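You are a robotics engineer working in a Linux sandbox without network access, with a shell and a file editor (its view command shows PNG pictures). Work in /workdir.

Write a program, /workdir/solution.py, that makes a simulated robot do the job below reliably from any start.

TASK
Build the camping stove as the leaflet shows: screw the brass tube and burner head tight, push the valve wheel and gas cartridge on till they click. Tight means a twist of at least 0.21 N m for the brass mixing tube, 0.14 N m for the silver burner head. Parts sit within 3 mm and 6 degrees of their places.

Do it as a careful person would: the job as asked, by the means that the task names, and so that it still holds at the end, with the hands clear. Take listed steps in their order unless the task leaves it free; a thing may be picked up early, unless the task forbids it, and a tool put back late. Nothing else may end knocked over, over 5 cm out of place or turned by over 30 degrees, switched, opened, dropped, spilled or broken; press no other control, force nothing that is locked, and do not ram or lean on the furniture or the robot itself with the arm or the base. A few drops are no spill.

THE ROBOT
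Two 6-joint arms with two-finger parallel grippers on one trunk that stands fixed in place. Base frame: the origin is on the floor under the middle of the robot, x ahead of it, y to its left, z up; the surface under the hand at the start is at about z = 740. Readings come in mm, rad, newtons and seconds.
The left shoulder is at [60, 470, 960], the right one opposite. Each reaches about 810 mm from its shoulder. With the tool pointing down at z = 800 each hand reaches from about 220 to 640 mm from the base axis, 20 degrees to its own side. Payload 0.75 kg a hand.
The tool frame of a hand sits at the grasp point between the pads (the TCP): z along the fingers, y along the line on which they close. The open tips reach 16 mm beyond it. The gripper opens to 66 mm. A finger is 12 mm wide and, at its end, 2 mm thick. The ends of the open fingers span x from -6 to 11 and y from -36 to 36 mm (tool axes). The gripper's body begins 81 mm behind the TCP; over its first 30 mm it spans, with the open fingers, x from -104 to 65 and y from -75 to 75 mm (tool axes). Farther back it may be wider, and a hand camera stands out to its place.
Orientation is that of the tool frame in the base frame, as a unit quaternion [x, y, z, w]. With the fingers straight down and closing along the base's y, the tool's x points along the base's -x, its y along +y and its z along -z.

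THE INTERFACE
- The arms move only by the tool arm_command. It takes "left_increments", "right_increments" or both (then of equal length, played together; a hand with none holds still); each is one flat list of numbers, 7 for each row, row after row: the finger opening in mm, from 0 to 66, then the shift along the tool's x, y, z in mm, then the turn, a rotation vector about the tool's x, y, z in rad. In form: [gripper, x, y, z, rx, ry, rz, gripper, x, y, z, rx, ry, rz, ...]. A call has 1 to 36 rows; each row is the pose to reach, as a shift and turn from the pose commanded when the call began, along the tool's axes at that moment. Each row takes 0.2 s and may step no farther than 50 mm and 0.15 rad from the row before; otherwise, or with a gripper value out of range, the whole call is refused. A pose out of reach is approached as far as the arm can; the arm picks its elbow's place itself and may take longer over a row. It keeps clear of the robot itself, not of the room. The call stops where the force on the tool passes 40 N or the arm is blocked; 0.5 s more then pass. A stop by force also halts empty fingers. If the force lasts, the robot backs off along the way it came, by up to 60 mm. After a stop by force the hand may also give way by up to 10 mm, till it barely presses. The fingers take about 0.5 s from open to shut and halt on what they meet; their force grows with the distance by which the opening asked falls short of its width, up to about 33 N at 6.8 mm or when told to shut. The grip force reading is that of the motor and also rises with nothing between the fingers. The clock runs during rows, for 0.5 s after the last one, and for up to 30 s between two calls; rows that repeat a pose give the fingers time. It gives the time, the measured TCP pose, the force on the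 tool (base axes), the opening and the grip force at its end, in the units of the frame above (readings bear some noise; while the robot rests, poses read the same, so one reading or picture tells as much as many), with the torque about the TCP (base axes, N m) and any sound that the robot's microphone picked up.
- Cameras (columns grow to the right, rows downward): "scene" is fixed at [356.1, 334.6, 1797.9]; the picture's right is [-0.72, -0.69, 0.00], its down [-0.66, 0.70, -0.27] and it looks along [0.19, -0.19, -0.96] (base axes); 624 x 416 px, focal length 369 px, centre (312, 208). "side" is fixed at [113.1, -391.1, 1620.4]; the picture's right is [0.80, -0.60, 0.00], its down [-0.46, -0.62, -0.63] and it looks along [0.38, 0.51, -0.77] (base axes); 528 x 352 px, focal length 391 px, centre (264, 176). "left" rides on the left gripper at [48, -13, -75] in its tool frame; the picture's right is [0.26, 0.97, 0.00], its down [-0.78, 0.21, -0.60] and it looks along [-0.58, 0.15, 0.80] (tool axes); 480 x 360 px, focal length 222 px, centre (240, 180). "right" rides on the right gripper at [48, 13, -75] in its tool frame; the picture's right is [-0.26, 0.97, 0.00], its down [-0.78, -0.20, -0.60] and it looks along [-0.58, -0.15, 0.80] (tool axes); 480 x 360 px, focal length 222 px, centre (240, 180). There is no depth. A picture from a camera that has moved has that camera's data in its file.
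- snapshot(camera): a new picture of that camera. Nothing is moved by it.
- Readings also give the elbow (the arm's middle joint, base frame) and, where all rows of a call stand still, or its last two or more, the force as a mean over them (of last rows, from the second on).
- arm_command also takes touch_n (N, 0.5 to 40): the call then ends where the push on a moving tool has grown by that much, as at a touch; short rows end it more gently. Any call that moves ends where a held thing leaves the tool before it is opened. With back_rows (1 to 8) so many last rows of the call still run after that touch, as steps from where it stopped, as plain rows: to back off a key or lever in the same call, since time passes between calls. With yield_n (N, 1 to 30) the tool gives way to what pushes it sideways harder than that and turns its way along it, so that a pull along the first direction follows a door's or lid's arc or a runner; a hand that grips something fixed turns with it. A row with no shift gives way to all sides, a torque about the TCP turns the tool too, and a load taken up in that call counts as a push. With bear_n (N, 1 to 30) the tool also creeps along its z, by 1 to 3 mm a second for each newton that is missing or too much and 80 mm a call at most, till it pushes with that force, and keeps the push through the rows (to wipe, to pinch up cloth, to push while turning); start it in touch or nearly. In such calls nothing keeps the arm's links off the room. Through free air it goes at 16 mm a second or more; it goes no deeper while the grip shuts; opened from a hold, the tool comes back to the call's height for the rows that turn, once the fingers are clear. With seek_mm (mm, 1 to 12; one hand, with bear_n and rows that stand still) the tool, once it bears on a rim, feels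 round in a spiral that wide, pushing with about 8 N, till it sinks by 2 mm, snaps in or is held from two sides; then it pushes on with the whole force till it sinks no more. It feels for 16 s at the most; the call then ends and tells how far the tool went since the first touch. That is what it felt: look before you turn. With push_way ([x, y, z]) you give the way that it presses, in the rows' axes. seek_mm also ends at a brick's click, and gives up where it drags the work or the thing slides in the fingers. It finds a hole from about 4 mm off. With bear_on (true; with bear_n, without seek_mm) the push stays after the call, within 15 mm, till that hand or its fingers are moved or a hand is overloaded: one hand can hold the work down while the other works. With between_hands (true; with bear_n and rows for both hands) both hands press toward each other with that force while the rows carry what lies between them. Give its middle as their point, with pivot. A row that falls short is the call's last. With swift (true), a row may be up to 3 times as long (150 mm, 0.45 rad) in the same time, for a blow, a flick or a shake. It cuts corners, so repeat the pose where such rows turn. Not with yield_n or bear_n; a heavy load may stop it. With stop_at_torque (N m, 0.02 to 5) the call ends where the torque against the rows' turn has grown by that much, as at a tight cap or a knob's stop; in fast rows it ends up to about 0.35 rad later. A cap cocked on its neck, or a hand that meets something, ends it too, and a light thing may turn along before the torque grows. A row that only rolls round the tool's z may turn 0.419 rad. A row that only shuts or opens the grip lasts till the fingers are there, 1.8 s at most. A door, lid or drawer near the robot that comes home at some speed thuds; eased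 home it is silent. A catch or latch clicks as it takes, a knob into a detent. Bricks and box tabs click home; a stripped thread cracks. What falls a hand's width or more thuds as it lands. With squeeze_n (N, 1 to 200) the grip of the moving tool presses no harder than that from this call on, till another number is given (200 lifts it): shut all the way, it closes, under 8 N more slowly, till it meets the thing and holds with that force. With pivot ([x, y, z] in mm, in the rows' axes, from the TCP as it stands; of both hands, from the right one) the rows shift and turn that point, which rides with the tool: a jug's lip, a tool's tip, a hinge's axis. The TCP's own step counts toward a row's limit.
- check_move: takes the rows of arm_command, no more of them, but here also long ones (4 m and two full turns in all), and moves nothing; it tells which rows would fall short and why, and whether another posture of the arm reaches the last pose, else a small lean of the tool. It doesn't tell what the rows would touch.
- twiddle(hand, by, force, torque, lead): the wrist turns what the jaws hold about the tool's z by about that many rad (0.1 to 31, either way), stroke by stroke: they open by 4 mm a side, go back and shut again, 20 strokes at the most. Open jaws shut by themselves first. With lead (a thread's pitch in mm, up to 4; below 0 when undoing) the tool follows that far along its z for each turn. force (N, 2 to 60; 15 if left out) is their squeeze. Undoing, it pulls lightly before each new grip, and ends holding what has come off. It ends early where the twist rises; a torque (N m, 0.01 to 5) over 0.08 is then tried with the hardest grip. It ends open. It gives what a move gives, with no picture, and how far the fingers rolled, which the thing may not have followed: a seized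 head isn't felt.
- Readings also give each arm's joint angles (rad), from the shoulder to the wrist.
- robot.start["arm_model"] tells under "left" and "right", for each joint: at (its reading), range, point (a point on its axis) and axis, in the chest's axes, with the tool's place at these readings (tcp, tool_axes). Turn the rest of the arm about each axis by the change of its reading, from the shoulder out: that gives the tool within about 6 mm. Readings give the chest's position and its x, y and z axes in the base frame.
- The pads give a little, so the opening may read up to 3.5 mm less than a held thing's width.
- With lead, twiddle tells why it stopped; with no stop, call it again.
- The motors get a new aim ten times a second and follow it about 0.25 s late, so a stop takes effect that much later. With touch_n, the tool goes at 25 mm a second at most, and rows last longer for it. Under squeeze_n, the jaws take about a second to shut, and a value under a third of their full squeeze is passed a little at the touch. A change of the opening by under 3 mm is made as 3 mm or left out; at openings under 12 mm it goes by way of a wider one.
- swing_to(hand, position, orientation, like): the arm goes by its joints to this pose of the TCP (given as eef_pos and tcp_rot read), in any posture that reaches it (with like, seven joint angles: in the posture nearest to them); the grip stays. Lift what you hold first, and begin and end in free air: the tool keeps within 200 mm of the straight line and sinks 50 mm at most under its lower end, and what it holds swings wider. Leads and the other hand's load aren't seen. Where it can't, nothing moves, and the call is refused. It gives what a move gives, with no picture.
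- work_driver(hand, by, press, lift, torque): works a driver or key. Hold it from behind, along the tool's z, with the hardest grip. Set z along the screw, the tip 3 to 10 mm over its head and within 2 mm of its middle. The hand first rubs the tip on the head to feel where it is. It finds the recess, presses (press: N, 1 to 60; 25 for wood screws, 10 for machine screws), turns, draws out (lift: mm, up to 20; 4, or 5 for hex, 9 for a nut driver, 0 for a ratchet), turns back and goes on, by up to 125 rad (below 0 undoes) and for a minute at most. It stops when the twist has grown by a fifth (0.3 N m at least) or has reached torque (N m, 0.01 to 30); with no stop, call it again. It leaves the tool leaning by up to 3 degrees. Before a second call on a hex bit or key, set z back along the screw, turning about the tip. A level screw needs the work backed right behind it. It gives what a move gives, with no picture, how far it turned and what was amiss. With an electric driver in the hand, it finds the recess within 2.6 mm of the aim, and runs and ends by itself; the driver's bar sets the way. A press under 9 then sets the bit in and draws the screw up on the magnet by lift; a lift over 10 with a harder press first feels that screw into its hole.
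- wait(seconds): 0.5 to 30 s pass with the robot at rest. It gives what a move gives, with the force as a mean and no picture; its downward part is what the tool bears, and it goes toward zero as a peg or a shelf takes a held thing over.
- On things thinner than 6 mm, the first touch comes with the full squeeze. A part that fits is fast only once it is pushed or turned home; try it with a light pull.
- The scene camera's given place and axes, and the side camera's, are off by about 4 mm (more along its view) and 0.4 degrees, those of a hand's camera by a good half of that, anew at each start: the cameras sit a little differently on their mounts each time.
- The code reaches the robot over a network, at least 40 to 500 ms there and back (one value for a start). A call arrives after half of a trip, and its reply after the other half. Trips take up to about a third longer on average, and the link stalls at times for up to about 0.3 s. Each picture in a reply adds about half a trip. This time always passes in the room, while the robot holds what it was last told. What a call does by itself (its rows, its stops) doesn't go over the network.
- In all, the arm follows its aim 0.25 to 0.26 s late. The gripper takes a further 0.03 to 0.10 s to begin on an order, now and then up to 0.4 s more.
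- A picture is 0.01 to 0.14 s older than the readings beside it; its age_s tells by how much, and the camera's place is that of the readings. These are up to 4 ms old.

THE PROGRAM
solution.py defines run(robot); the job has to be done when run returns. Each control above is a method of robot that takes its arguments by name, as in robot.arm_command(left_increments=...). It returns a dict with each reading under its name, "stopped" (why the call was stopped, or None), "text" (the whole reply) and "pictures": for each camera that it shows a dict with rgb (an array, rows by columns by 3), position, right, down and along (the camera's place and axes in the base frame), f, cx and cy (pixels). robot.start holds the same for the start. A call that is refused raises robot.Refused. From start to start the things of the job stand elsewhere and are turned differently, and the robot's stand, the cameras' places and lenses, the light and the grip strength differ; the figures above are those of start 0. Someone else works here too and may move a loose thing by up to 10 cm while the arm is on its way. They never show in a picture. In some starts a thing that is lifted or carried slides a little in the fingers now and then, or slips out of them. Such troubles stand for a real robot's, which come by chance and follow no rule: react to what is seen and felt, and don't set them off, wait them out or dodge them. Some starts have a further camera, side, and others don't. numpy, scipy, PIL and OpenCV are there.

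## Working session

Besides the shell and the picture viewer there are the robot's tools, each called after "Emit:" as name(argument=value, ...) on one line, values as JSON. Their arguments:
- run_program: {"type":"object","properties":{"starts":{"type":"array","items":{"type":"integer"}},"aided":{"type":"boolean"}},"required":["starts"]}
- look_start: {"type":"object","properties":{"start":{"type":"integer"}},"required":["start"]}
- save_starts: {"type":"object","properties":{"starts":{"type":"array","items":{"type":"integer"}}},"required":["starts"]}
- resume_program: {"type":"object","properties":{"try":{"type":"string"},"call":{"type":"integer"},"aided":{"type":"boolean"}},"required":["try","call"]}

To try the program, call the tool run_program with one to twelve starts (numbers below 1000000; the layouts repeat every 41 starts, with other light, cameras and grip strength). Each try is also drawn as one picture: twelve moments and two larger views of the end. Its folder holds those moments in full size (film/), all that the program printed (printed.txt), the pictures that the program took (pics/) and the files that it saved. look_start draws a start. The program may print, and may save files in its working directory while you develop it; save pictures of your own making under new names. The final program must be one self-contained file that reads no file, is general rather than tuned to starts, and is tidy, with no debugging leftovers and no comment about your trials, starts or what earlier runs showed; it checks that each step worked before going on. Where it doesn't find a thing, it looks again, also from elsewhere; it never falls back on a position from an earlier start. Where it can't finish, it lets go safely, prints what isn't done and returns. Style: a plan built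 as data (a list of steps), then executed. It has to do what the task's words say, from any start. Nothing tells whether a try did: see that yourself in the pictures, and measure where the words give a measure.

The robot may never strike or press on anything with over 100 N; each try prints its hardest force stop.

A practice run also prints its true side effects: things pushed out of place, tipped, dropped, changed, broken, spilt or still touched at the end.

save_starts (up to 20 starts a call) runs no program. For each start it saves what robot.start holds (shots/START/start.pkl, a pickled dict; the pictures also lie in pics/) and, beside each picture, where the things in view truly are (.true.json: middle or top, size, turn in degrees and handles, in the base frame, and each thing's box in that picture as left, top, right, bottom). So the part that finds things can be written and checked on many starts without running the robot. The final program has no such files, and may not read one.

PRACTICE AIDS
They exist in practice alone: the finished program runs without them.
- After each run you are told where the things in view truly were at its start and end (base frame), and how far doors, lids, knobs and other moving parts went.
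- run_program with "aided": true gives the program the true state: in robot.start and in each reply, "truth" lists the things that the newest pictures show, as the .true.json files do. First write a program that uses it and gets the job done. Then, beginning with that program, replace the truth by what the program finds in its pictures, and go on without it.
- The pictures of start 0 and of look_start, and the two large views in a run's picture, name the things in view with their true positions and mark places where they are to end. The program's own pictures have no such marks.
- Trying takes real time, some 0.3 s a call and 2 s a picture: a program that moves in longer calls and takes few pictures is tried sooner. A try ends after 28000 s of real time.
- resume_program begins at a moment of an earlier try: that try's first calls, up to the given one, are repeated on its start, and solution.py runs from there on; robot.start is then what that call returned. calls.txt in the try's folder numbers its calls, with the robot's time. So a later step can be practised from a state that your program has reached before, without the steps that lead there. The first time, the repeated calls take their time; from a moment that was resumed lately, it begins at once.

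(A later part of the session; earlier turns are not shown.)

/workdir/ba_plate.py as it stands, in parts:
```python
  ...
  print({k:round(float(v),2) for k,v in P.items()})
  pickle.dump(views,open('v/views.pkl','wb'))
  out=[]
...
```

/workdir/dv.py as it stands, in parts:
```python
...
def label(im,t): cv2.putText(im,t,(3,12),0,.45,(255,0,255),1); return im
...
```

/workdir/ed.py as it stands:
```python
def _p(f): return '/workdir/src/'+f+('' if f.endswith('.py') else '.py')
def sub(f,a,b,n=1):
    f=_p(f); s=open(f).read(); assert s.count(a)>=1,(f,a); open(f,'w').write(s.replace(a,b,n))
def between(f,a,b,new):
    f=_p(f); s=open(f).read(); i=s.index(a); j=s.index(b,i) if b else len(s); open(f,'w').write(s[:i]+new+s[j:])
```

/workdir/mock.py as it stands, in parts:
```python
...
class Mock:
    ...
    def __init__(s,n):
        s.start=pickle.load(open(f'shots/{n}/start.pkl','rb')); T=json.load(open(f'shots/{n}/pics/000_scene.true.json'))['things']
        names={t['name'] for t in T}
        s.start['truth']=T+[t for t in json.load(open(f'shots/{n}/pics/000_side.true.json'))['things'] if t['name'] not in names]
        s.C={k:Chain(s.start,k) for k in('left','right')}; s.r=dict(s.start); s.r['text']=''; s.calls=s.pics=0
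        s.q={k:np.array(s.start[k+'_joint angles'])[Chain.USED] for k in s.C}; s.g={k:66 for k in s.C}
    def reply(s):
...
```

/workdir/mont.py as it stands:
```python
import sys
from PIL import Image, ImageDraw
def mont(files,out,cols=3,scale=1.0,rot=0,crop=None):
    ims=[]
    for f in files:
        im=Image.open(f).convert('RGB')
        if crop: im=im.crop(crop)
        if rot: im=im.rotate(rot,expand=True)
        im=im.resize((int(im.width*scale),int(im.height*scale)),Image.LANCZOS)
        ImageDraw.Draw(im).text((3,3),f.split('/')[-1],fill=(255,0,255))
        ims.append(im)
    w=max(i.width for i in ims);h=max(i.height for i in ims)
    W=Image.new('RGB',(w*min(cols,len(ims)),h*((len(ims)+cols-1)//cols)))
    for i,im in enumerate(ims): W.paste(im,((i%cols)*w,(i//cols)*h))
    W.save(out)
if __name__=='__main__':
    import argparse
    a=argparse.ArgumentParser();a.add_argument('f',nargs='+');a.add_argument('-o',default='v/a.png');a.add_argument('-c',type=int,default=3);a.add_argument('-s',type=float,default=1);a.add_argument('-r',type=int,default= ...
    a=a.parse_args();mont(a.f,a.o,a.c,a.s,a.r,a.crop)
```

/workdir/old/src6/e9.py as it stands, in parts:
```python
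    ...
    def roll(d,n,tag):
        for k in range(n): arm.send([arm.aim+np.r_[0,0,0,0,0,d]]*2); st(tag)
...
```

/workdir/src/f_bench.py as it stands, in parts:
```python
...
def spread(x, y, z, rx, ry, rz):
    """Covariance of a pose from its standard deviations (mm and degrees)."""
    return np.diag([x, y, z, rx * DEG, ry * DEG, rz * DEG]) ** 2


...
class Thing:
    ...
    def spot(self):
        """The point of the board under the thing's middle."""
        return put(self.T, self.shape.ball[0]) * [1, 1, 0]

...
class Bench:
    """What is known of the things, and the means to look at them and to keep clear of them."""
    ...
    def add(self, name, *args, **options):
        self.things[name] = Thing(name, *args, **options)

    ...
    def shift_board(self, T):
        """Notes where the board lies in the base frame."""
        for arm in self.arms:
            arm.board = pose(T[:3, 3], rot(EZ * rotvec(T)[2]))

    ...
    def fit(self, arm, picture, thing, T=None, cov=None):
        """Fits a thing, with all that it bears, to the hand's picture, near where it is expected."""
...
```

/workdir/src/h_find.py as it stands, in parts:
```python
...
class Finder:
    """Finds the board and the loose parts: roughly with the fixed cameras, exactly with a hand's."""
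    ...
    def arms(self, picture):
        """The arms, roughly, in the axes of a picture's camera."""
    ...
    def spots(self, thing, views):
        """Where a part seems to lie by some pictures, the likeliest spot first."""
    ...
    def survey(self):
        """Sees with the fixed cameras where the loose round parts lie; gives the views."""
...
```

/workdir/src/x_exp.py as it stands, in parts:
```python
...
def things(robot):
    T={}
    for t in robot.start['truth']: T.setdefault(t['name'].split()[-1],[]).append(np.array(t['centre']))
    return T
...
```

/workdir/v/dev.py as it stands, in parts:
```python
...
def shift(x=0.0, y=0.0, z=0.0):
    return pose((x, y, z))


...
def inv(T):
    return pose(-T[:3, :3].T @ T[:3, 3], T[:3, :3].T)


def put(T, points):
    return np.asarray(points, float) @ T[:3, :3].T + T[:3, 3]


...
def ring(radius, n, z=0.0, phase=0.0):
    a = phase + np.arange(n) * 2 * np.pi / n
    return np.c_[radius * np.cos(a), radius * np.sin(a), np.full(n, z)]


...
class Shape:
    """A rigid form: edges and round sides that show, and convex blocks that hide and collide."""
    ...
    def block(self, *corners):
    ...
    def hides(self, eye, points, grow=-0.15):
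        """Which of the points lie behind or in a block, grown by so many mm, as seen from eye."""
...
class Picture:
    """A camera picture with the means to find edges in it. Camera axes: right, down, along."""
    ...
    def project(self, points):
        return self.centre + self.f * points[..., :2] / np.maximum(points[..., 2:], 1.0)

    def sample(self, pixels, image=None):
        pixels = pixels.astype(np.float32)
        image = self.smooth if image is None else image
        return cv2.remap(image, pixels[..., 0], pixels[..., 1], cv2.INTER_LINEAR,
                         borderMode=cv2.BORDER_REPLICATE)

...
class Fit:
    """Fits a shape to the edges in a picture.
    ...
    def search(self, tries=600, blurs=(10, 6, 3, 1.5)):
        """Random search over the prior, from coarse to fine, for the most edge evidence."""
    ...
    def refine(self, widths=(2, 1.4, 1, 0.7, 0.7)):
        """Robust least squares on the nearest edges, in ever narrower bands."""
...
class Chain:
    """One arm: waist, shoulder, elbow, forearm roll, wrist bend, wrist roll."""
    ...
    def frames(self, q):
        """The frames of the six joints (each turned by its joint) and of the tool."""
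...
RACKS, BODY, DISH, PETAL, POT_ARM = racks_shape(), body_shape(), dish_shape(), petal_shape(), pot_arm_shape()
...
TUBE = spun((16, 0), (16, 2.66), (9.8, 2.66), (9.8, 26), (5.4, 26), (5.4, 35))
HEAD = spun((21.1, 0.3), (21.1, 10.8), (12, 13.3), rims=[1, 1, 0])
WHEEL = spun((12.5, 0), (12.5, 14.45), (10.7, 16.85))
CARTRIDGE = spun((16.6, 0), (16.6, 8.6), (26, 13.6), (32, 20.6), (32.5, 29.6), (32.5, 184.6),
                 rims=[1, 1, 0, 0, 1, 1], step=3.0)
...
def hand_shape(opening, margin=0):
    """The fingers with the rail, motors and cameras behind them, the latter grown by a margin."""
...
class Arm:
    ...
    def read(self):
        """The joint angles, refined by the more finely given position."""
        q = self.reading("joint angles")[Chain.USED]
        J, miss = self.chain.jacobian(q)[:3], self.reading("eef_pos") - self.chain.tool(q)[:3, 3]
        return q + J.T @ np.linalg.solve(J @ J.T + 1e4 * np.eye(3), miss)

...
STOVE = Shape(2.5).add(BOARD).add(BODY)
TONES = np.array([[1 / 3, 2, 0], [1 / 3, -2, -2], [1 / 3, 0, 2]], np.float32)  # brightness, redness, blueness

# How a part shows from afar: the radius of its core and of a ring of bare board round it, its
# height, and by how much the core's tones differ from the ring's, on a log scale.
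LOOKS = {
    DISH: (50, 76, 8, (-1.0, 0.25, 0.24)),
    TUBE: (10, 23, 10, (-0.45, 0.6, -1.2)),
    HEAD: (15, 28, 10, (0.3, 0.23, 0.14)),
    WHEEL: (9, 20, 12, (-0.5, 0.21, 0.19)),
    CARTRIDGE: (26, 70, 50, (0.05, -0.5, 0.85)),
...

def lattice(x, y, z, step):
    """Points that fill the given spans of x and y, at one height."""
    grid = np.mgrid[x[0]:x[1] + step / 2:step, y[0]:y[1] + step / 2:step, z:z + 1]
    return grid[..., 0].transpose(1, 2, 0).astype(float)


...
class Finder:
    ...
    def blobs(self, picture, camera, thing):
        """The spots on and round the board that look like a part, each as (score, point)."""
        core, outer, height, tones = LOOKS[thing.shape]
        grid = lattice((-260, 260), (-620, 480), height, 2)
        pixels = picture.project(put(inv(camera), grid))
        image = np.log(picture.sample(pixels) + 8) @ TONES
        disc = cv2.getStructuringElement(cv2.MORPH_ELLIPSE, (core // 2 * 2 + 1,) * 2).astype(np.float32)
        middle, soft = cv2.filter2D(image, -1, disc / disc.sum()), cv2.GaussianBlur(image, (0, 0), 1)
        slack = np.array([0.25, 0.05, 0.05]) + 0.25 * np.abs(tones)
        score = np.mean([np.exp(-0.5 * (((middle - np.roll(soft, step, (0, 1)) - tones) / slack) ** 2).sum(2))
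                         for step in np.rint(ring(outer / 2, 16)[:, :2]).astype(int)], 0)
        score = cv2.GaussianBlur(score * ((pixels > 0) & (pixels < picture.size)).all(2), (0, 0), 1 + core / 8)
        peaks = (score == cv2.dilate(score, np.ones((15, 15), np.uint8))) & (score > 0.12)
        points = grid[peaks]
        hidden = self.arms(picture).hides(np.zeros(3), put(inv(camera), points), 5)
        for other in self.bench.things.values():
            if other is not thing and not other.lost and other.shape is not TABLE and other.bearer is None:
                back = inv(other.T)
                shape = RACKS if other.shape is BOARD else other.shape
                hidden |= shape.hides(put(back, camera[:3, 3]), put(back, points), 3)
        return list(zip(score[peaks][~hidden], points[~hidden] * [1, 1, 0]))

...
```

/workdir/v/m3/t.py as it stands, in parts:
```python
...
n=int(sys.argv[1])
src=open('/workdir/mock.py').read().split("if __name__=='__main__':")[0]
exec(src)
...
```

View /workdir/v/a.png

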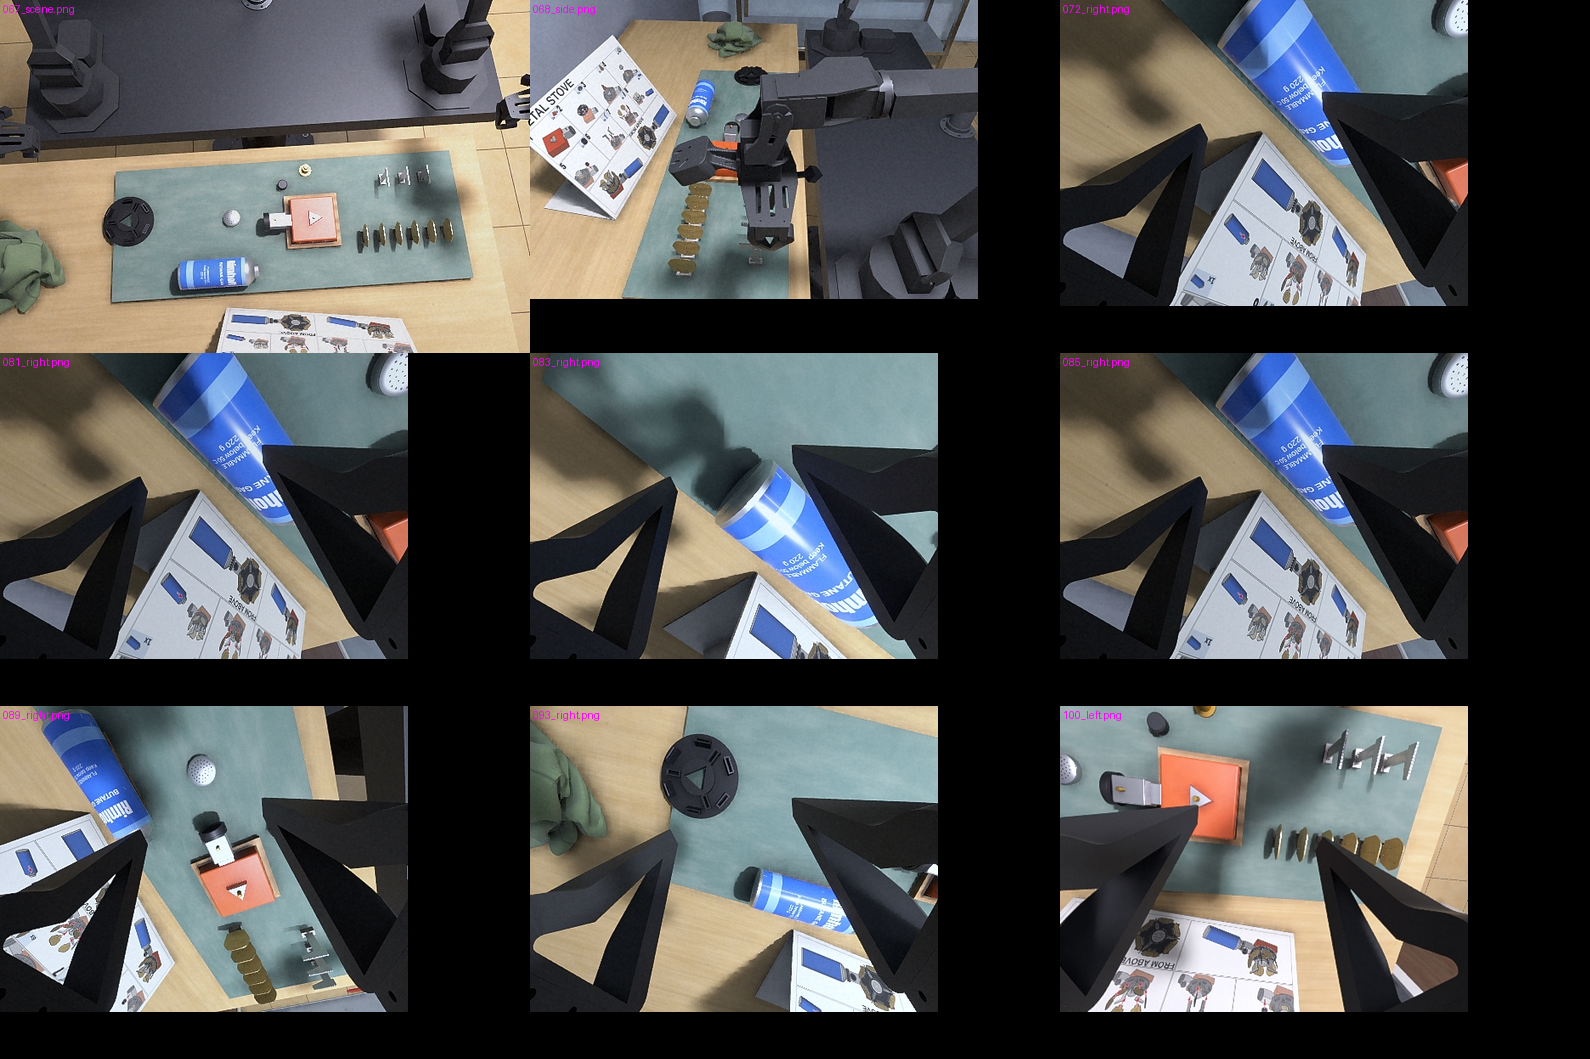

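```bash
cd /workdir && cat dv.py | head -30; cat runs/051_start756/pics/067_scene.json; P=runs/051_start752/pics; python mont.py $P/125_scene.png $P/241_scene.png $P/242_side.png $P/136_right.png $P/257_left.png $P/264_left.png $P/271_right.png $P/283_left.png $P/286_left.png -c 3 -s 0.85 -o v/a.png
```

```text
"""offline helpers, second generation"""
import json, pickle, glob, sys, time
for f in sorted(glob.glob('/workdir/src/[a-k]_*.py')): exec(open(f).read())
_s=open('/workdir/dev.py').read(); exec(_s[_s.index('def loadpic'):_s.index('def fitpix')])
_s=open('/workdir/ba.py').read(); exec(_s[_s.index('MOUNT='):])
np.set_printoptions(precision=2,suppress=True,linewidth=170)
def TRACE(*a): pass
def rundir(run): return sorted(glob.glob(f'/workdir/runs/{run}*'))[-1]
def recs(run,tags=None):
    out=[]
    for i,r in enumerate(pickle.load(open(rundir(run)+'/log.pkl','rb'))):
        if tags is None or any(r['tag'].startswith(t) for t in tags):
            h,w=r['rgb'].shape[:2]
            p=Picture(dict(rgb=r['rgb'],f=r['f'],cx=w/2,cy=h/2,right=EX,down=EY,along=EZ,position=(0,0,0))); p.__dict__.update({k:v for k,v in r.items() if k not in('rgb','f')}); p.i=i; out.append(p)
    return out
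def hands(p): return [(finger_shape(round(p.gap)),inv(p.cam)@p.tool,2.5)]
def label(im,t): cv2.putText(im,t,(3,12),0,.45,(255,0,255),1); return im
def showfits(ps,cols=4,s=400,crop='auto',out='/workdir/v/a.png',skip=('look',),gamma=.7):
    ims=[]
    for p in ps:
        sets=[(f[2],COL[i%5]) for i,f in enumerate(p.fits) if f[0] not in skip and len(f[2])]
        ims.append(label(draw(p,sets,s,crop if sets else None,gamma=gamma),f'{p.i} {p.tag} '+' '.join(f'{f[3]:.2f}' for f in p.fits)))
    tile(ims,cols,out)
def load_ck(run,name):
    ids={k:v for k,v in globals().items() if isinstance(v,(Shape,type))}; ids['ROBOT']=None
    class U(pickle.Unpickler):
        def persistent_load(s,k): return ids[k]
    return U(open(f'{rundir(run)}/ck_{name}.pkl','rb')).load()[0]
def NOTE(*a): pass
{"position": [591.8, -18.3, 1834.8], "right": [0.0728, 0.9973, 0.0], "down": [0.9589, -0.07, -0.2749], "along": [-0.2742, 0.02, -0.9615], "f": 508.0, "cx": 312.0, "cy": 208.0, "age_s": 0.047}
```

View /workdir/v/a.png

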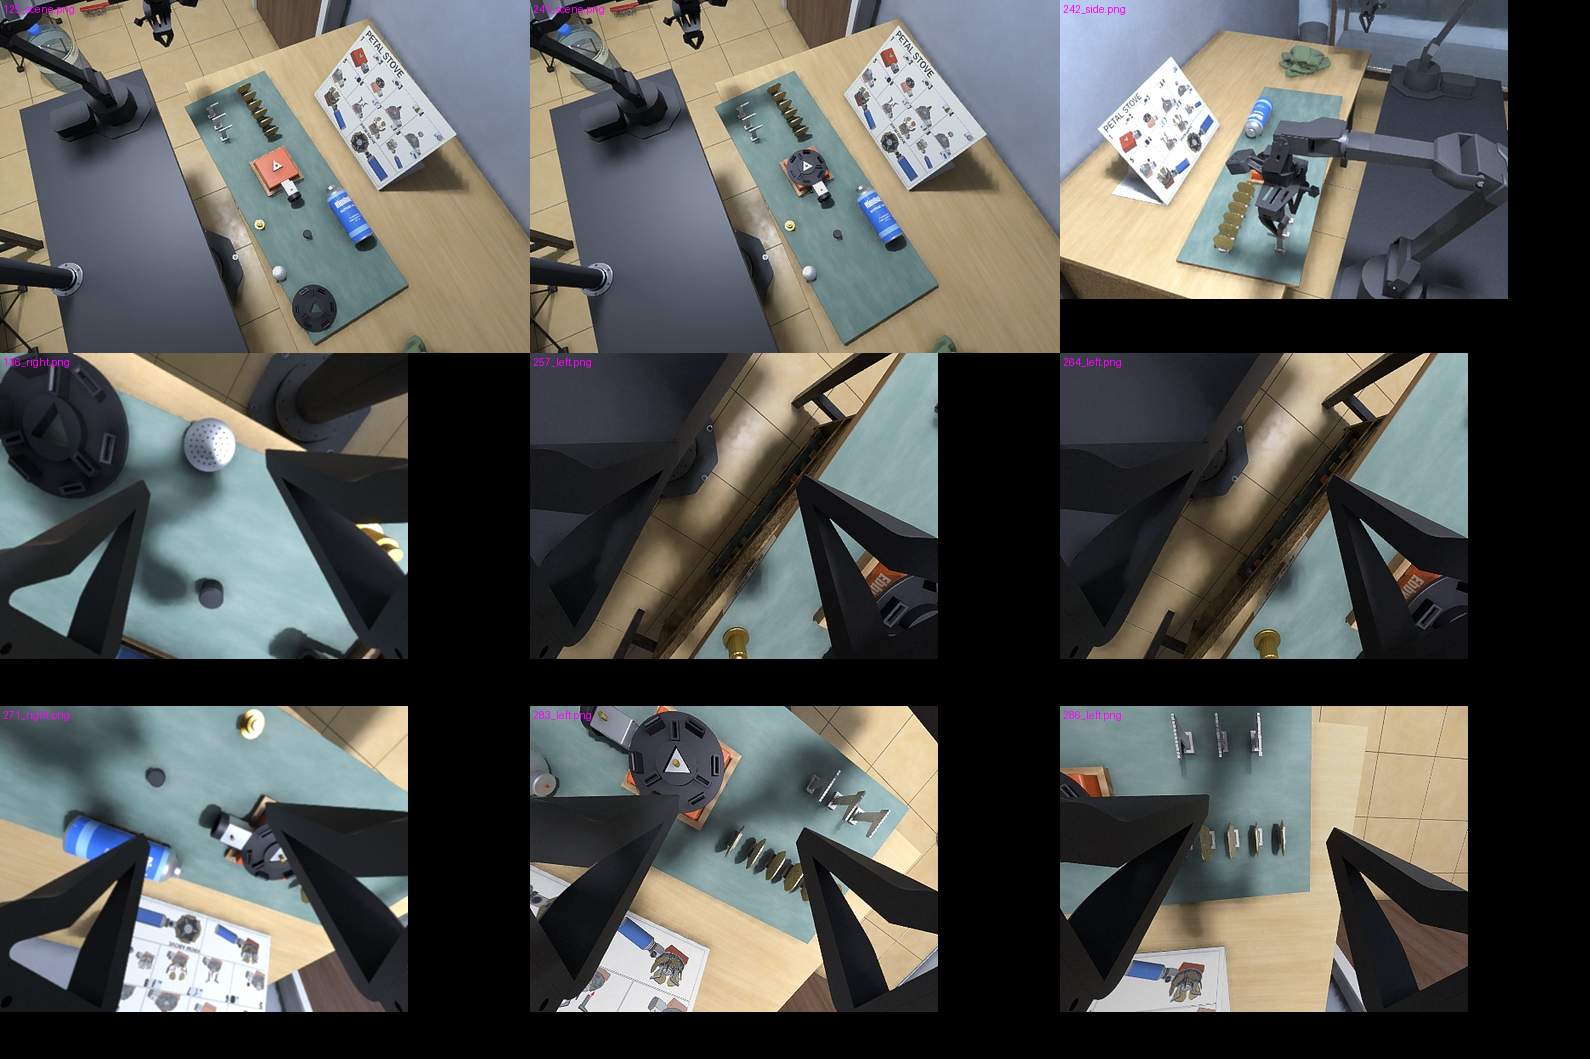

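```bash
cd /workdir && ls -d runs/*/pics | wc -l; du -sh runs shots; cat > t51.py <<'EOF'
"""collects fixed-camera views with true part positions -> v/views.pkl"""
exec(open('dv.py').read())
import os
from PIL import Image
def load(f):
    d=json.load(open(f[:-4]+'.json')); d['rgb']=np.array(Image.open(f).convert('RGB')); return d
def truth(n):
    if n%41==40: return dict(dish=[441,-376,763],tube=[554,56,772],head=[341,44,762],wheel=[353,-127,763],cartridge=[573,-133,787],board=[458,40,753])
    T={}
    for c in('side','scene'):
        f=f'shots/{n%41}/pics/000_{c}.true.json'
        if os.path.exists(f): T.update({t['name'].split()[-1]:t['centre'] for t in json.load(open(f))['things']})
    return T
try: out=pickle.load(open('v/views.pkl','rb'))
except Exception: out={}
jobs=[]
for d in sorted(glob.glob('runs/*_start*/pics'))[::-1]:
    if int(d.split('/')[1][:3])<33: continue
    n=int(d.split('_start')[1].split('/')[0]); fs={}
    for c in('scene','side'):
        g=[f for f in sorted(glob.glob(f'{d}/*_{c}.png')) if 0<int(os.path.basename(f)[:3])<20]
        if g: fs[c]=g[-1]
    if 'scene' in fs: jobs.append((n,fs,True))
for d in glob.glob('shots/*/pics'):
    jobs.append((int(d.split('/')[1]),{c:f'{d}/000_{c}.png' for c in('scene','side') if os.path.exists(f'{d}/000_{c}.png')},False))
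for n,fs,parked in jobs:
    if n in out: continue
    T=truth(n); c=T['board']; true=shift(c[0],c[1]+60,755); views={}
    for k,f in fs.items():
        s=load(f); p=Picture(s); fit=Fit(p,STOVE,inv(p.given)@true,spread(6,6,6,.5,.5,.5)).search().refine()
        views[k]=(s,inv(fit.T) if fit.support>.4 else inv(true)@p.given,fit.support)
    out[n]=dict(views=views,parked=parked,parts={k:put(inv(true),T[k]) for k in('dish','tube','head','wheel','cartridge') if k in T},board=true)
pickle.dump(out,open('v/views.pkl','wb')); print(len(out),sum(v['parked'] for v in out.values()))
EOF
OMP_NUM_THREADS=1 timeout 570 python t51.py
```

```text
164
14G	runs
139M	shotsTraceback (most recent call last):
  File "/workdir/t51.py", line 32, in <module>
    out[n]=dict(views=views,parked=parked,parts={k:put(inv(true),T[k]) for k in('dish','tube','head','wheel','cartridge') if k in T},board=true)
    ~~~^^^
IndexError: list assignment index out of range
```

Emit:
save_starts(starts=[2050,2051,2052,2053,2054,2055,2056,2057,2058,2059,2060,2061,2062,2063,2064,2065,2066,2067,2068,2069])

```text
shots/2050: start.pkl, pics/000_scene.true.json, pics/000_right.true.json, pics/000_left.true.json, pics/000_side.true.json
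shots/2051: start.pkl, pics/000_scene.true.json, pics/000_right.true.json, pics/000_left.true.json, pics/000_side.true.json
shots/2052: start.pkl, pics/000_scene.true.json, pics/000_right.true.json, pics/000_left.true.json, pics/000_side.true.json
shots/2053: start.pkl, pics/000_scene.true.json, pics/000_right.true.json, pics/000_left.true.json, pics/000_side.true.json
shots/2054: start.pkl, pics/000_scene.true.json, pics/000_right.true.json, pics/000_left.true.json, pics/000_side.true.json
shots/2055: start.pkl, pics/000_scene.true.json, pics/000_right.true.json, pics/000_left.true.json, pics/000_side.true.json
shots/2056: start.pkl, pics/000_scene.true.json, pics/000_right.true.json, pics/000_left.true.json, pics/000_side.true.json
shots/2057: start.pkl, pics/000_scene.true.json, pics/000_right.true.json, pics/000_left.true.json, pics/000_side.true.json
shots/2058: start.pkl, pics/000_scene.true.json, pics/000_right.true.json, pics/000_left.true.json, pics/000_side.true.json
shots/2059: start.pkl, pics/000_scene.true.json, pics/000_right.true.json, pics/000_left.true.json, pics/000_side.true.json
shots/2060: start.pkl, pics/000_scene.true.json, pics/000_right.true.json, pics/000_left.true.json, pics/000_side.true.json
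shots/2061: start.pkl, pics/000_scene.true.json, pics/000_right.true.json, pics/000_left.true.json, pics/000_side.true.json
shots/2062: start.pkl, pics/000_scene.true.json, pics/000_right.true.json, pics/000_left.true.json, pics/000_side.true.json
shots/2063: start.pkl, pics/000_scene.true.json, pics/000_right.true.json, pics/000_left.true.json, pics/000_side.true.json
shots/2064: start.pkl, pics/000_scene.true.json, pics/000_right.true.json, pics/000_left.true.json, pics/000_side.true.json
shots/2065: start.pkl, pics/000_scene.true.json, pics/000_right.true.json, pics/000_left.true.json, pics/000_side.true.json
shots/2066: start.pkl, pics/000_scene.true.json, pics/000_right.true.json, pics/000_left.true.json, pics/000_side.true.json
shots/2067: start.pkl, pics/000_scene.true.json, pics/000_right.true.json, pics/000_left.true.json, pics/000_side.true.json
shots/2068: start.pkl, pics/000_scene.true.json, pics/000_right.true.json, pics/000_left.true.json, pics/000_side.true.json
shots/2069: start.pkl, pics/000_scene.true.json, pics/000_right.true.json, pics/000_left.true.json, pics/000_side.true.json
```

Emit:
save_starts(starts=[2070,2071,2072,2073,2074,2075,2076,2077,2078,2079,2080,2081,2082,2083,2084,2085,2086,2087,2088,2089])

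```text
shots/2070: start.pkl, pics/000_scene.true.json, pics/000_right.true.json, pics/000_left.true.json, pics/000_side.true.json
shots/2071: start.pkl, pics/000_scene.true.json, pics/000_right.true.json, pics/000_left.true.json, pics/000_side.true.json
shots/2072: start.pkl, pics/000_scene.true.json, pics/000_right.true.json, pics/000_left.true.json, pics/000_side.true.json
shots/2073: start.pkl, pics/000_scene.true.json, pics/000_right.true.json, pics/000_left.true.json, pics/000_side.true.json
shots/2074: start.pkl, pics/000_scene.true.json, pics/000_right.true.json, pics/000_left.true.json, pics/000_side.true.json
shots/2075: start.pkl, pics/000_scene.true.json, pics/000_right.true.json, pics/000_left.true.json, pics/000_side.true.json
shots/2076: start.pkl, pics/000_scene.true.json, pics/000_right.true.json, pics/000_left.true.json, pics/000_side.true.json
shots/2077: start.pkl, pics/000_scene.true.json, pics/000_right.true.json, pics/000_left.true.json, pics/000_side.true.json
shots/2078: start.pkl, pics/000_scene.true.json, pics/000_right.true.json, pics/000_left.true.json, pics/000_side.true.json
shots/2079: start.pkl, pics/000_scene.true.json, pics/000_right.true.json, pics/000_left.true.json, pics/000_side.true.json
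shots/2080: start.pkl, pics/000_scene.true.json, pics/000_right.true.json, pics/000_left.true.json, pics/000_side.true.json
shots/2081: start.pkl, pics/000_scene.true.json, pics/000_right.true.json, pics/000_left.true.json, pics/000_side.true.json
shots/2082: start.pkl, pics/000_scene.true.json, pics/000_right.true.json, pics/000_left.true.json, pics/000_side.true.json
shots/2083: start.pkl, pics/000_scene.true.json, pics/000_right.true.json, pics/000_left.true.json, pics/000_side.true.json
shots/2084: start.pkl, pics/000_scene.true.json, pics/000_right.true.json, pics/000_left.true.json, pics/000_side.true.json
shots/2085: start.pkl, pics/000_scene.true.json, pics/000_right.true.json, pics/000_left.true.json, pics/000_side.true.json
shots/2086: start.pkl, pics/000_scene.true.json, pics/000_right.true.json, pics/000_left.true.json, pics/000_side.true.json
shots/2087: start.pkl, pics/000_scene.true.json, pics/000_right.true.json, pics/000_left.true.json, pics/000_side.true.json
shots/2088: start.pkl, pics/000_scene.true.json, pics/000_right.true.json, pics/000_left.true.json, pics/000_side.true.json
shots/2089: start.pkl, pics/000_scene.true.json, pics/000_right.true.json, pics/000_left.true.json, pics/000_side.true.json
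```

Emit:
save_starts(starts=[2090,2091,2092,2093,2094,2095,2096,2097,2098,2099,2100,2101,2102,2103,2104,2105,2106,2107,2108,2109])

```text
shots/2090: start.pkl, pics/000_scene.true.json, pics/000_right.true.json, pics/000_left.true.json, pics/000_side.true.json
shots/2091: start.pkl, pics/000_scene.true.json, pics/000_right.true.json, pics/000_left.true.json, pics/000_side.true.json
shots/2092: start.pkl, pics/000_scene.true.json, pics/000_right.true.json, pics/000_left.true.json, pics/000_side.true.json
shots/2093: start.pkl, pics/000_scene.true.json, pics/000_right.true.json, pics/000_left.true.json, pics/000_side.true.json
shots/2094: start.pkl, pics/000_scene.true.json, pics/000_right.true.json, pics/000_left.true.json, pics/000_side.true.json
shots/2095: start.pkl, pics/000_scene.true.json, pics/000_right.true.json, pics/000_left.true.json, pics/000_side.true.json
shots/2096: start.pkl, pics/000_scene.true.json, pics/000_right.true.json, pics/000_left.true.json, pics/000_side.true.json
shots/2097: start.pkl, pics/000_scene.true.json, pics/000_right.true.json, pics/000_left.true.json, pics/000_side.true.json
shots/2098: start.pkl, pics/000_scene.true.json, pics/000_right.true.json, pics/000_left.true.json, pics/000_side.true.json
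shots/2099: start.pkl, pics/000_scene.true.json, pics/000_right.true.json, pics/000_left.true.json, pics/000_side.true.json
shots/2100: start.pkl, pics/000_scene.true.json, pics/000_right.true.json, pics/000_left.true.json, pics/000_side.true.json
shots/2101: start.pkl, pics/000_scene.true.json, pics/000_right.true.json, pics/000_left.true.json, pics/000_side.true.json
shots/2102: start.pkl, pics/000_scene.true.json, pics/000_right.true.json, pics/000_left.true.json, pics/000_side.true.json
shots/2103: start.pkl, pics/000_scene.true.json, pics/000_right.true.json, pics/000_left.true.json, pics/000_side.true.json
shots/2104: start.pkl, pics/000_scene.true.json, pics/000_right.true.json, pics/000_left.true.json, pics/000_side.true.json
shots/2105: start.pkl, pics/000_scene.true.json, pics/000_right.true.json, pics/000_left.true.json, pics/000_side.true.json
shots/2106: start.pkl, pics/000_scene.true.json, pics/000_right.true.json, pics/000_left.true.json, pics/000_side.true.json
shots/2107: start.pkl, pics/000_scene.true.json, pics/000_right.true.json, pics/000_left.true.json, pics/000_side.true.json
shots/2108: start.pkl, pics/000_scene.true.json, pics/000_right.true.json, pics/000_left.true.json, pics/000_side.true.json
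shots/2109: start.pkl, pics/000_scene.true.json, pics/000_right.true.json, pics/000_left.true.json, pics/000_side.true.json
```

```bash
cd /workdir && sed -i 's#v/views.pkl#v/views2.pkl#g' t51.py && OMP_NUM_THREADS=1 timeout 570 python t51.py
```

```text
Traceback (most recent call last):
  File "/workdir/t51.py", line 32, in <module>
    out[n]=dict(views=views,parked=parked,parts={k:put(inv(true),T[k]) for k in('dish','tube','head','wheel','cartridge') if k in T},board=true)
    ~~~^^^
IndexError: list assignment index out of range
```

```bash
cd /workdir; ls -la v/*.pkl; grep -n "pkl" t51.py; cmp solution.py old/final2.py && echo "solution.py is final2"
```

```text
-rw-r--r-- 1 agent agent     39779 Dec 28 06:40 v/cams.pkl
-rw-r--r-- 1 agent agent  40762911 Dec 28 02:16 v/poses.pkl
-rw-r--r-- 1 agent agent 661511688 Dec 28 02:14 v/views.pkl
-rw-r--r-- 1 agent agent     24804 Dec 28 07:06 v/views2.pkl
1:"""collects fixed-camera views with true part positions -> v/views2.pkl"""
14:try: out=pickle.load(open('v/views2.pkl','rb'))
33:pickle.dump(out,open('v/views2.pkl','wb')); print(len(out),sum(v['parked'] for v in out.values()))
solution.py is final2
```

```bash
cd /workdir && sed -i 's#v/views2.pkl#v/fixedviews.pkl#g' t51.py && OMP_NUM_THREADS=1 timeout 570 python t51.py
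```

```text
184 84
```

```bash
cd /workdir && cat > t52.py <<'EOF'
"""tones of the parts in the fixed views"""
exec(open('dv.py').read())
V=pickle.load(open('v/fixedviews.pkl','rb'))
SH=dict(dish=DISH,tube=TUBE,head=HEAD,wheel=WHEEL,cartridge=CARTRIDGE)
def armshape(n,cam,board):
    st=pickle.load(open(f'shots/{n}/start.pkl','rb')); shape=Shape(); cube=50*np.array(list(itertools.product((-1,1),repeat=3)))
    for side in('left','right'):
        C=Chain(st,side); fr=[inv(board)@F for F in C.frames(np.array(st[side+'_joint angles'])[Chain.USED])]
        shape.add(hand_shape(66,10),fr[6])
        for a,b in((0,2),(2,4)): shape.block(fr[a][:3,3]+cube,fr[b][:3,3]+cube)
    return shape
if __name__=='__main__':
  rows={k:[] for k in SH}; crops={k:[] for k in SH}
  for n,v in V.items():
    s,cam,sup=v['views']['scene']; p=Picture(s)
    A=None if v['parked'] else armshape(n,cam,v['board'])
    for k,sh in SH.items():
        if k not in v['parts']: continue
        core,outer,h,tones=LOOKS[sh]; c=v['parts'][k]*[1,1,0]+[0,0,h]
        if A and A.hides(cam[:3,3],c+ring(outer,8),0).any(): continue
        g=c+lattice((-core,core),(-core,core),0,2); m=np.linalg.norm(g-c,axis=2)<=core
        a=(np.log(p.sample(p.project(put(inv(cam),g)))+8)@TONES)[m].mean(0)
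        b=np.median(np.log(p.sample(p.project(put(inv(cam),(c+ring(outer,16))[None])))+8)[0]@TONES,0)
        rows[k].append(np.r_[n,a-b])
        g=c+lattice((-outer*1.3,outer*1.3),(-outer*1.3,outer*1.3),0,outer*1.3/20)
        crops[k].append((a[0]-b[0],p.sample(p.project(put(inv(cam),g)))[:40,:40]))
  for k,r in rows.items():
    r=np.array(r); print(k,len(r),LOOKS[SH[k]][3]); print(np.percentile(r[:,1:],[0,2,10,50,90,98,100],axis=0).T)
  r=np.array(rows['tube']); print(r[np.argsort(-r[:,1])[:22]])
  ims=[]
  for k in('tube','head','wheel'):
    c=[x[1] for x in sorted(crops[k],key=lambda x:x[0])]; c+=[c[0]*0]*(-len(c)%32)
    ims+=[np.hstack(c[i:i+32]) for i in range(0,len(c),32)]
  cv2.imwrite('v/a.png',np.vstack(ims)[...,::-1])
EOF
python t52.py
```

```text
dish 150 (-1.0, 0.25, 0.24)
[[-1.5  -1.43 -1.27 -1.06 -0.89 -0.74 -0.47]
 [-0.28 -0.27  0.01  0.25  0.3   0.32  0.32]
 [ 0.19  0.2   0.21  0.23  0.42  0.64  0.69]]
tube 148 (-0.45, 0.6, -1.2)
[[-0.63 -0.54 -0.46 -0.31  0.02  0.16  0.24]
 [ 0.15  0.29  0.52  0.68  0.76  0.78  0.81]
 [-1.4  -1.33 -1.29 -1.2  -1.06 -0.33 -0.01]]
head 141 (0.3, 0.23, 0.14)
[[ 0.09  0.13  0.18  0.3   0.46  0.55  0.67]
 [ 0.12  0.16  0.2   0.25  0.28  0.3   0.31]
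 [-0.01  0.03  0.07  0.13  0.18  0.2   0.23]]
wheel 139 (-0.5, 0.21, 0.19)
[[-0.79 -0.71 -0.65 -0.5  -0.2   0.04  0.15]
 [ 0.11  0.16  0.19  0.23  0.27  0.29  0.29]
 [ 0.11  0.17  0.19  0.21  0.24  0.26  0.28]]
cartridge 166 (0.05, -0.5, 0.85)
[[-0.1  -0.1  -0.07 -0.01  0.05  0.1   0.13]
 [-0.75 -0.67 -0.58 -0.44 -0.35 -0.25 -0.22]
 [ 0.27  0.45  0.64  0.85  1.03  1.09  1.12]]
[[ 146.      0.24    0.15   -0.01]
 [ 506.      0.22    0.22   -0.3 ]
 [ 752.      0.21    0.41   -0.69]
 [2061.      0.16    0.26   -0.28]
 [2096.      0.15    0.46   -0.93]
 [  89.      0.14    0.33   -0.34]
 [2058.      0.11    0.29   -0.78]
 [  85.      0.08    0.58   -1.11]
 [ 518.      0.08    0.52   -1.06]
 [ 415.      0.07    0.39   -0.91]
 [  40.      0.07    0.54   -1.13]
 [  37.      0.07    0.7    -1.14]
 [  27.      0.07    0.43   -0.92]
 [2082.      0.05    0.56   -1.08]
 [   7.      0.02    0.36   -0.58]
 [ 698.      0.01    0.65   -1.14]
 [ 756.      0.01    0.36   -0.44]
 [ 515.      0.01    0.61   -1.11]
 [ 699.      0.      0.32   -0.7 ]
 [2087.     -0.02    0.62   -1.17]
 [2095.     -0.03    0.46   -1.01]
 [  35.     -0.04    0.63   -1.16]][ WARN:0@2.795] global loadsave.cpp:1063 imwrite_ Unsupported depth image for selected encoder is fallbacked to CV_8U.
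```

View /workdir/v/a.png

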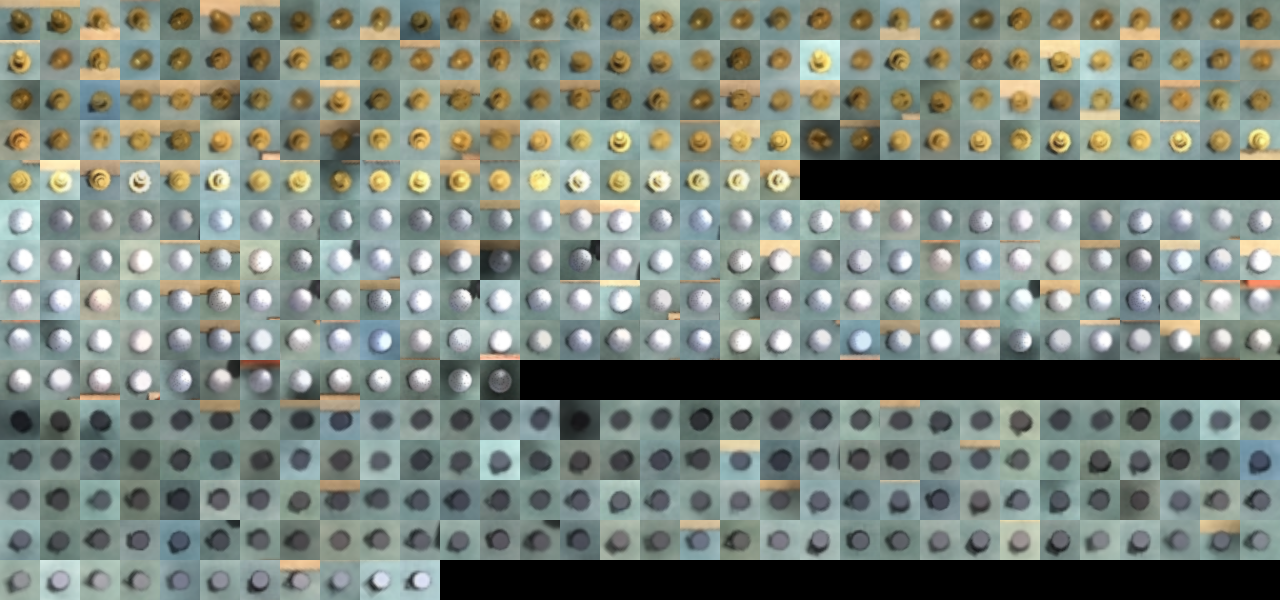

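```bash
cd /workdir && cat > t53.py <<'EOF'
"""rank of the true spot in survey(), on all collected fixed views"""
exec(open('t52.py').read().split("if __name__")[0])
class Rob:
    def __init__(s,n): s.start=pickle.load(open(f'shots/{n}/start.pkl','rb'))
def setup(n,v,cams):
    B=Bench(Rob(0 if v['parked'] else n)); F=Finder(B); B.shift_board(v['board'])
    if v['parked']:
        for a in B.arms: a.q=a.parking
    B.park=lambda a:None
    views={k:(Picture(v['views'][k][0]),v['views'][k][1]) for k in cams if k in v['views']}
    F.fixed=list(views); F.overview=lambda k:views[k]
    return B,F,list(views.values())
def one(job):
    n,cams=job; v=V[n]; B,F,views=setup(n,v,cams); F.survey(); out={}
    for k in('dish','tube','head','wheel'):
        if k not in v['parts']: continue
        th=B.things[k]; t=v['parts'][k]*[1,1,0]
        if not any(not F.arms(p).hides(np.zeros(3),put(inv(cam),t+ring(LOOKS[th.shape][1],6)),0).any() for p,cam in views): continue
        if np.linalg.norm(th.spot-t)<15: out[k]=0; continue
        hit=[i for i,p in enumerate(F.spots(th,views)) if np.linalg.norm(p-t)<15]
        out[k]=hit[0]+.5 if hit else 99
    return n,out
if __name__=='__main__':
    from multiprocessing import Pool
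    for cams in(['scene'],['scene','side']):
        R=Pool(2).map(one,[(n,cams) for n in V]); print(cams)
        for k in('dish','tube','head','wheel'):
            r=[(n,o[k]) for n,o in R if k in o]; print(' ',k,len(r),'wrong:',[(n,x) for n,x in r if x])
EOF
time OMP_NUM_THREADS=1 timeout 570 python t53.py; grep -n "TRACE\|NOTE" src/h_find.py src/f_bench.py
```

```text
['scene']
  dish 150 wrong: [(761, 99), (760, 99), (755, 99), (749, 99), (705, 99), (702, 99), (519, 99), (515, 99), (520, 99), (446, 99), (433, 99), (415, 99), (411, 99), (145, 99), (139, 99), (134, 99), (131, 99), (128, 99), (124, 99), (90, 99), (87, 99), (83, 99), (2076, 99), (5, 99), (2051, 99), (2073, 99), (27, 99), (11, 99), (14, 99), (2087, 99), (2108, 99), (2072, 99), (2066, 99), (2068, 99), (2092, 99), (2088, 99), (2069, 99), (2055, 99), (2081, 99), (2096, 99), (31, 99), (22, 99), (2080, 99), (32, 99), (37, 99), (2078, 99), (2077, 99), (2058, 99), (28, 99), (2086, 99)]
  tube 148 wrong: [(756, 99), (752, 99), (699, 99), (506, 99), (415, 3.5), (146, 99), (89, 99), (27, 99), (2061, 99), (7, 99), (2096, 4.5), (2058, 99)]
  head 142 wrong: []
  wheel 146 wrong: [(414, 4.5), (139, 1.5), (86, 1.5), (2075, 99), (27, 99), (2059, 99), (2082, 1.5), (16, 1.5), (34, 99)]
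['scene', 'side']
  dish 169 wrong: [(760, 99), (755, 99), (749, 99), (705, 99), (702, 99), (515, 99), (520, 99), (518, 99), (446, 99), (433, 99), (415, 99), (411, 99), (153, 99), (145, 99), (139, 99), (134, 99), (131, 99), (128, 99), (124, 99), (90, 99), (87, 99), (83, 99), (8, 99), (5, 99), (2051, 99), (2073, 99), (27, 99), (2108, 99), (2089, 99), (2072, 99), (29, 99), (2066, 99), (30, 99), (2068, 99), (2088, 99), (2084, 99), (2069, 99), (2055, 99), (2067, 99), (2096, 99), (31, 99), (22, 99), (2080, 99), (32, 99), (37, 99), (16, 99), (2103, 99), (2090, 99), (2077, 99), (2058, 99), (2086, 99)]
  tube 174 wrong: [(756, 99), (752, 99), (2098, 99), (2051, 99), (2061, 99), (2105, 1.5), (2067, 99), (2096, 4.5)]
  head 180 wrong: [(37, 99)]
  wheel 175 wrong: [(86, 2.5), (2074, 99), (2091, 1.5), (2085, 1.5), (24, 1.5), (2055, 1.5), (2080, 1.5), (4, 1.5)]
src/h_find.py:60:        TRACE("board", None, fit)
src/h_find.py:115:        NOTE("spots", thing.name, *[np.r_[p[:2], v] for v, p in sorted(votes, key=lambda vote: -vote[0])[:4]])
src/h_find.py:168:            TRACE(thing.name, arm, best) if best else None
src/f_bench.py:142:        TRACE("look", arm, fit)
src/f_bench.py:165:                TRACE(thing.name, arm, fit)
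src/f_bench.py:229:                NOTE("route", i, j) if i + j > 8 else None
real	1m54.608s
user	3m27.408s
sys	0m16.411s
```

```bash
cd /workdir && python - <<'EOF'
from ed import *
between('h_find','# How a part shows from afar','def lattice','''# How a part shows from afar: the radius of its core and of a ring of bare board round it, its height,
# and by how much the core's tones differ from the ring's, on a log scale: when dull, and when it glints.
LOOKS = {
    DISH: (50, 76, 8, (-1.05, 0.25, 0.24), (-0.5, 0.25, 0.24)),
    TUBE: (10, 23, 10, (-0.4, 0.68, -1.25), (0.25, 0.2, -0.15)),
    HEAD: (15, 28, 10, (0.25, 0.24, 0.14), (0.6, 0.24, 0.14)),
    WHEEL: (9, 20, 12, (-0.55, 0.22, 0.2), (0.15, 0.22, 0.2)),
    CARTRIDGE: (26, 70, 50, (0, -0.5, 0.85), (0.1, -0.3, 0.5)),
    PETAL: (16, 42, 2, (-0.1, 0.6, -1.0), (0.3, 0.3, -0.3)),
    POT_ARM: (6, 24, 2, (0.2, 0.2, 0.14), (0.6, 0.2, 0.14)),
}


''')
sub('h_find','core, outer, height, tones = LOOKS[thing.shape]','core, outer, height, dull, glinting = LOOKS[thing.shape]')
between('h_find','        slack = np.array([0.25, 0.05, 0.05])','        score = cv2.GaussianBlur(score','''        contrasts = [middle - np.roll(soft, step, (0, 1)) for step in np.rint(ring(outer / 2, 16)[:, :2]).astype(int)]
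        score = 0
        for tones, odds in zip(np.linspace(dull, glinting, 4, dtype=np.float32), (1, 0.9, 0.8, 0.7)):
            slack = np.float32([0.25, 0.05, 0.05]) + 0.25 * np.abs(tones)
            likeness = [np.exp(-0.5 * (((contrast - tones) / slack) ** 2).sum(2)) for contrast in contrasts]
            score = np.maximum(score, odds * np.mean(likeness, 0))
''')
EOF
sed -i 's/<15: out\[k\]=0/<.8*(14+.55*th.shape.ball[1]): out[k]=0/; s/np.linalg.norm(p-t)<15\]/np.linalg.norm(p-t)<.8*(14+.55*th.shape.ball[1])]/' t53.py; sed -i 's/core,outer,h,tones=LOOKS\[sh\]/core,outer,h=LOOKS[sh][:3]/' t52.py; time OMP_NUM_THREADS=1 timeout 575 python t53.py
```

```text
['scene']
  dish 150 wrong: []
  tube 148 wrong: []
  head 142 wrong: []
  wheel 146 wrong: [(446, 1.5), (414, 1.5), (89, 1.5), (2075, 99), (27, 99), (2059, 99), (7, 1.5), (34, 99)]
['scene', 'side']
  dish 169 wrong: [(8, 1.5)]
  tube 174 wrong: [(653, 1.5), (2051, 1.5), (2067, 4.5)]
  head 180 wrong: []
  wheel 175 wrong: [(86, 1.5), (2100, 1.5), (2074, 99), (2091, 1.5), (2085, 1.5), (24, 1.5), (2080, 1.5), (4, 1.5)]
real	4m54.545s
user	9m7.160s
sys	0m30.457s
```

```bash
cd /workdir && cat > t54.py <<'EOF'
exec(open('t53.py').read().split("if __name__=='__main__':\n    from")[0])
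ims=[]
for n,k,cams in[(2075,'wheel',['scene']),(27,'wheel',['scene']),(2059,'wheel',['scene']),(34,'wheel',['scene']),(446,'wheel',['scene']),(89,'wheel',['scene']),(2074,'wheel',['scene','side']),(2067,'tube',['scene','side']),(86,'wheel',['scene','side']),(653,'tube',['scene','side'])]:
    v=V[n]; B,F,views=setup(n,v,cams); F.survey(); th=B.things[k]; t=v['parts'][k]*[1,1,0]
    print(n,k,'true',t[:2],{m:np.round(B.things[m].spot[:2]) for m in('tube','head','wheel')},[[(round(float(s),2),np.round(p[:2])) for s,p in sorted(F.blobs(*w,th),key=lambda b:-b[0])[:3]] for w in views])
    for p,cam in views:
        g=t+lattice((-75,75),(-75,75),10,1)[:150,:150]; ims.append(label(p.sample(p.project(put(inv(cam),g))).astype(np.uint8).copy(),str(n)))
ims+=[ims[0]*0]*(-len(ims)%7); cv2.imwrite('v/a.png',np.vstack([np.hstack(ims[i:i+7]) for i in range(0,len(ims),7)])[...,::-1])
EOF
python t54.py | sed 's/array//g'
```

```text
2075 wheel true [ -51. -254.] {'tube': ([  32., -258.]), 'head': ([ -46., -250.]), 'wheel': ([-246.,  480.])} [[(0.2, ([-246.,  480.]))]]
27 wheel true [ -28. -206.] {'tube': ([-130., -270.]), 'head': ([ -28., -202.]), 'wheel': ([  70., -434.])} [[(0.31, ([  70., -434.])), (0.29, ([  44., -420.])), (0.28, ([ -26., -466.]))]]
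2059 wheel true [-110.  -76.] {'tube': ([  24., -252.]), 'head': ([-112.,  -72.]), 'wheel': ([200., 472.])} [[(0.43, ([200., 472.])), (0.35, ([234., 480.]))]]
34 wheel true [  45. -152.] {'tube': ([  24., -284.]), 'head': ([  48., -148.]), 'wheel': ([222., 480.])} [[(0.34, ([222., 480.])), (0.31, ([ -70., -472.])), (0.28, ([-134., -476.]))]]
446 wheel true [-103. -258.] {'tube': ([  46., -260.]), 'head': ([  38., -184.]), 'wheel': ([232., 480.])} [[(0.41, ([232., 480.])), (0.41, ([-104., -258.])), (0.25, ([ -76., -420.]))]]
89 wheel true [-134.  -38.] {'tube': ([  20., -184.]), 'head': ([  -2., -256.]), 'wheel': ([  44., -404.])} [[(0.35, ([  44., -404.])), (0.34, ([-134.,  -38.])), (0.16, ([  44., -474.]))]]
2074 wheel true [-108.  -95.] {'tube': ([-162.,  148.]), 'head': ([-114.,    2.]), 'wheel': ([184., 480.])} [[(0.42, ([184., 480.])), (0.31, ([ -72., -464.])), (0.3, ([260., 480.]))], [(0.24, ([ -64., -448.])), (0.21, ([ -16., -400.]))]]
2067 tube true [  17. -232.] {'tube': ([ 174., -158.]), 'head': ([-132.,  -50.]), 'wheel': ([-112., -136.])} [[(0.2, ([ 174., -158.])), (0.19, ([-260.,    8.])), (0.19, ([   6., -620.]))], [(0.22, ([   4., -220.])), (0.2, ([-180.,  204.])), (0.19, ([  30., -234.]))]]
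86 wheel true [-152. -143.] {'tube': ([144., -14.]), 'head': ([ -64., -200.]), 'wheel': ([ -74., -454.])} [[(0.45, ([-150., -146.])), (0.42, ([190., 480.])), (0.33, ([ -22., -406.]))], [(0.35, ([ -74., -454.])), (0.33, ([  -8., -414.])), (0.13, ([  84., -258.]))]]
653 tube true [-160. -292.] {'tube': ([-260.,   20.]), 'head': ([-130., -216.]), 'wheel': ([-104., -164.])} [[(0.45, ([-156., -292.])), (0.25, ([-260.,   22.])), (0.21, ([  82., -268.]))], [(0.34, ([-260.,   20.])), (0.23, ([-260., -222.])), (0.2, ([ 172., -218.]))]]
```

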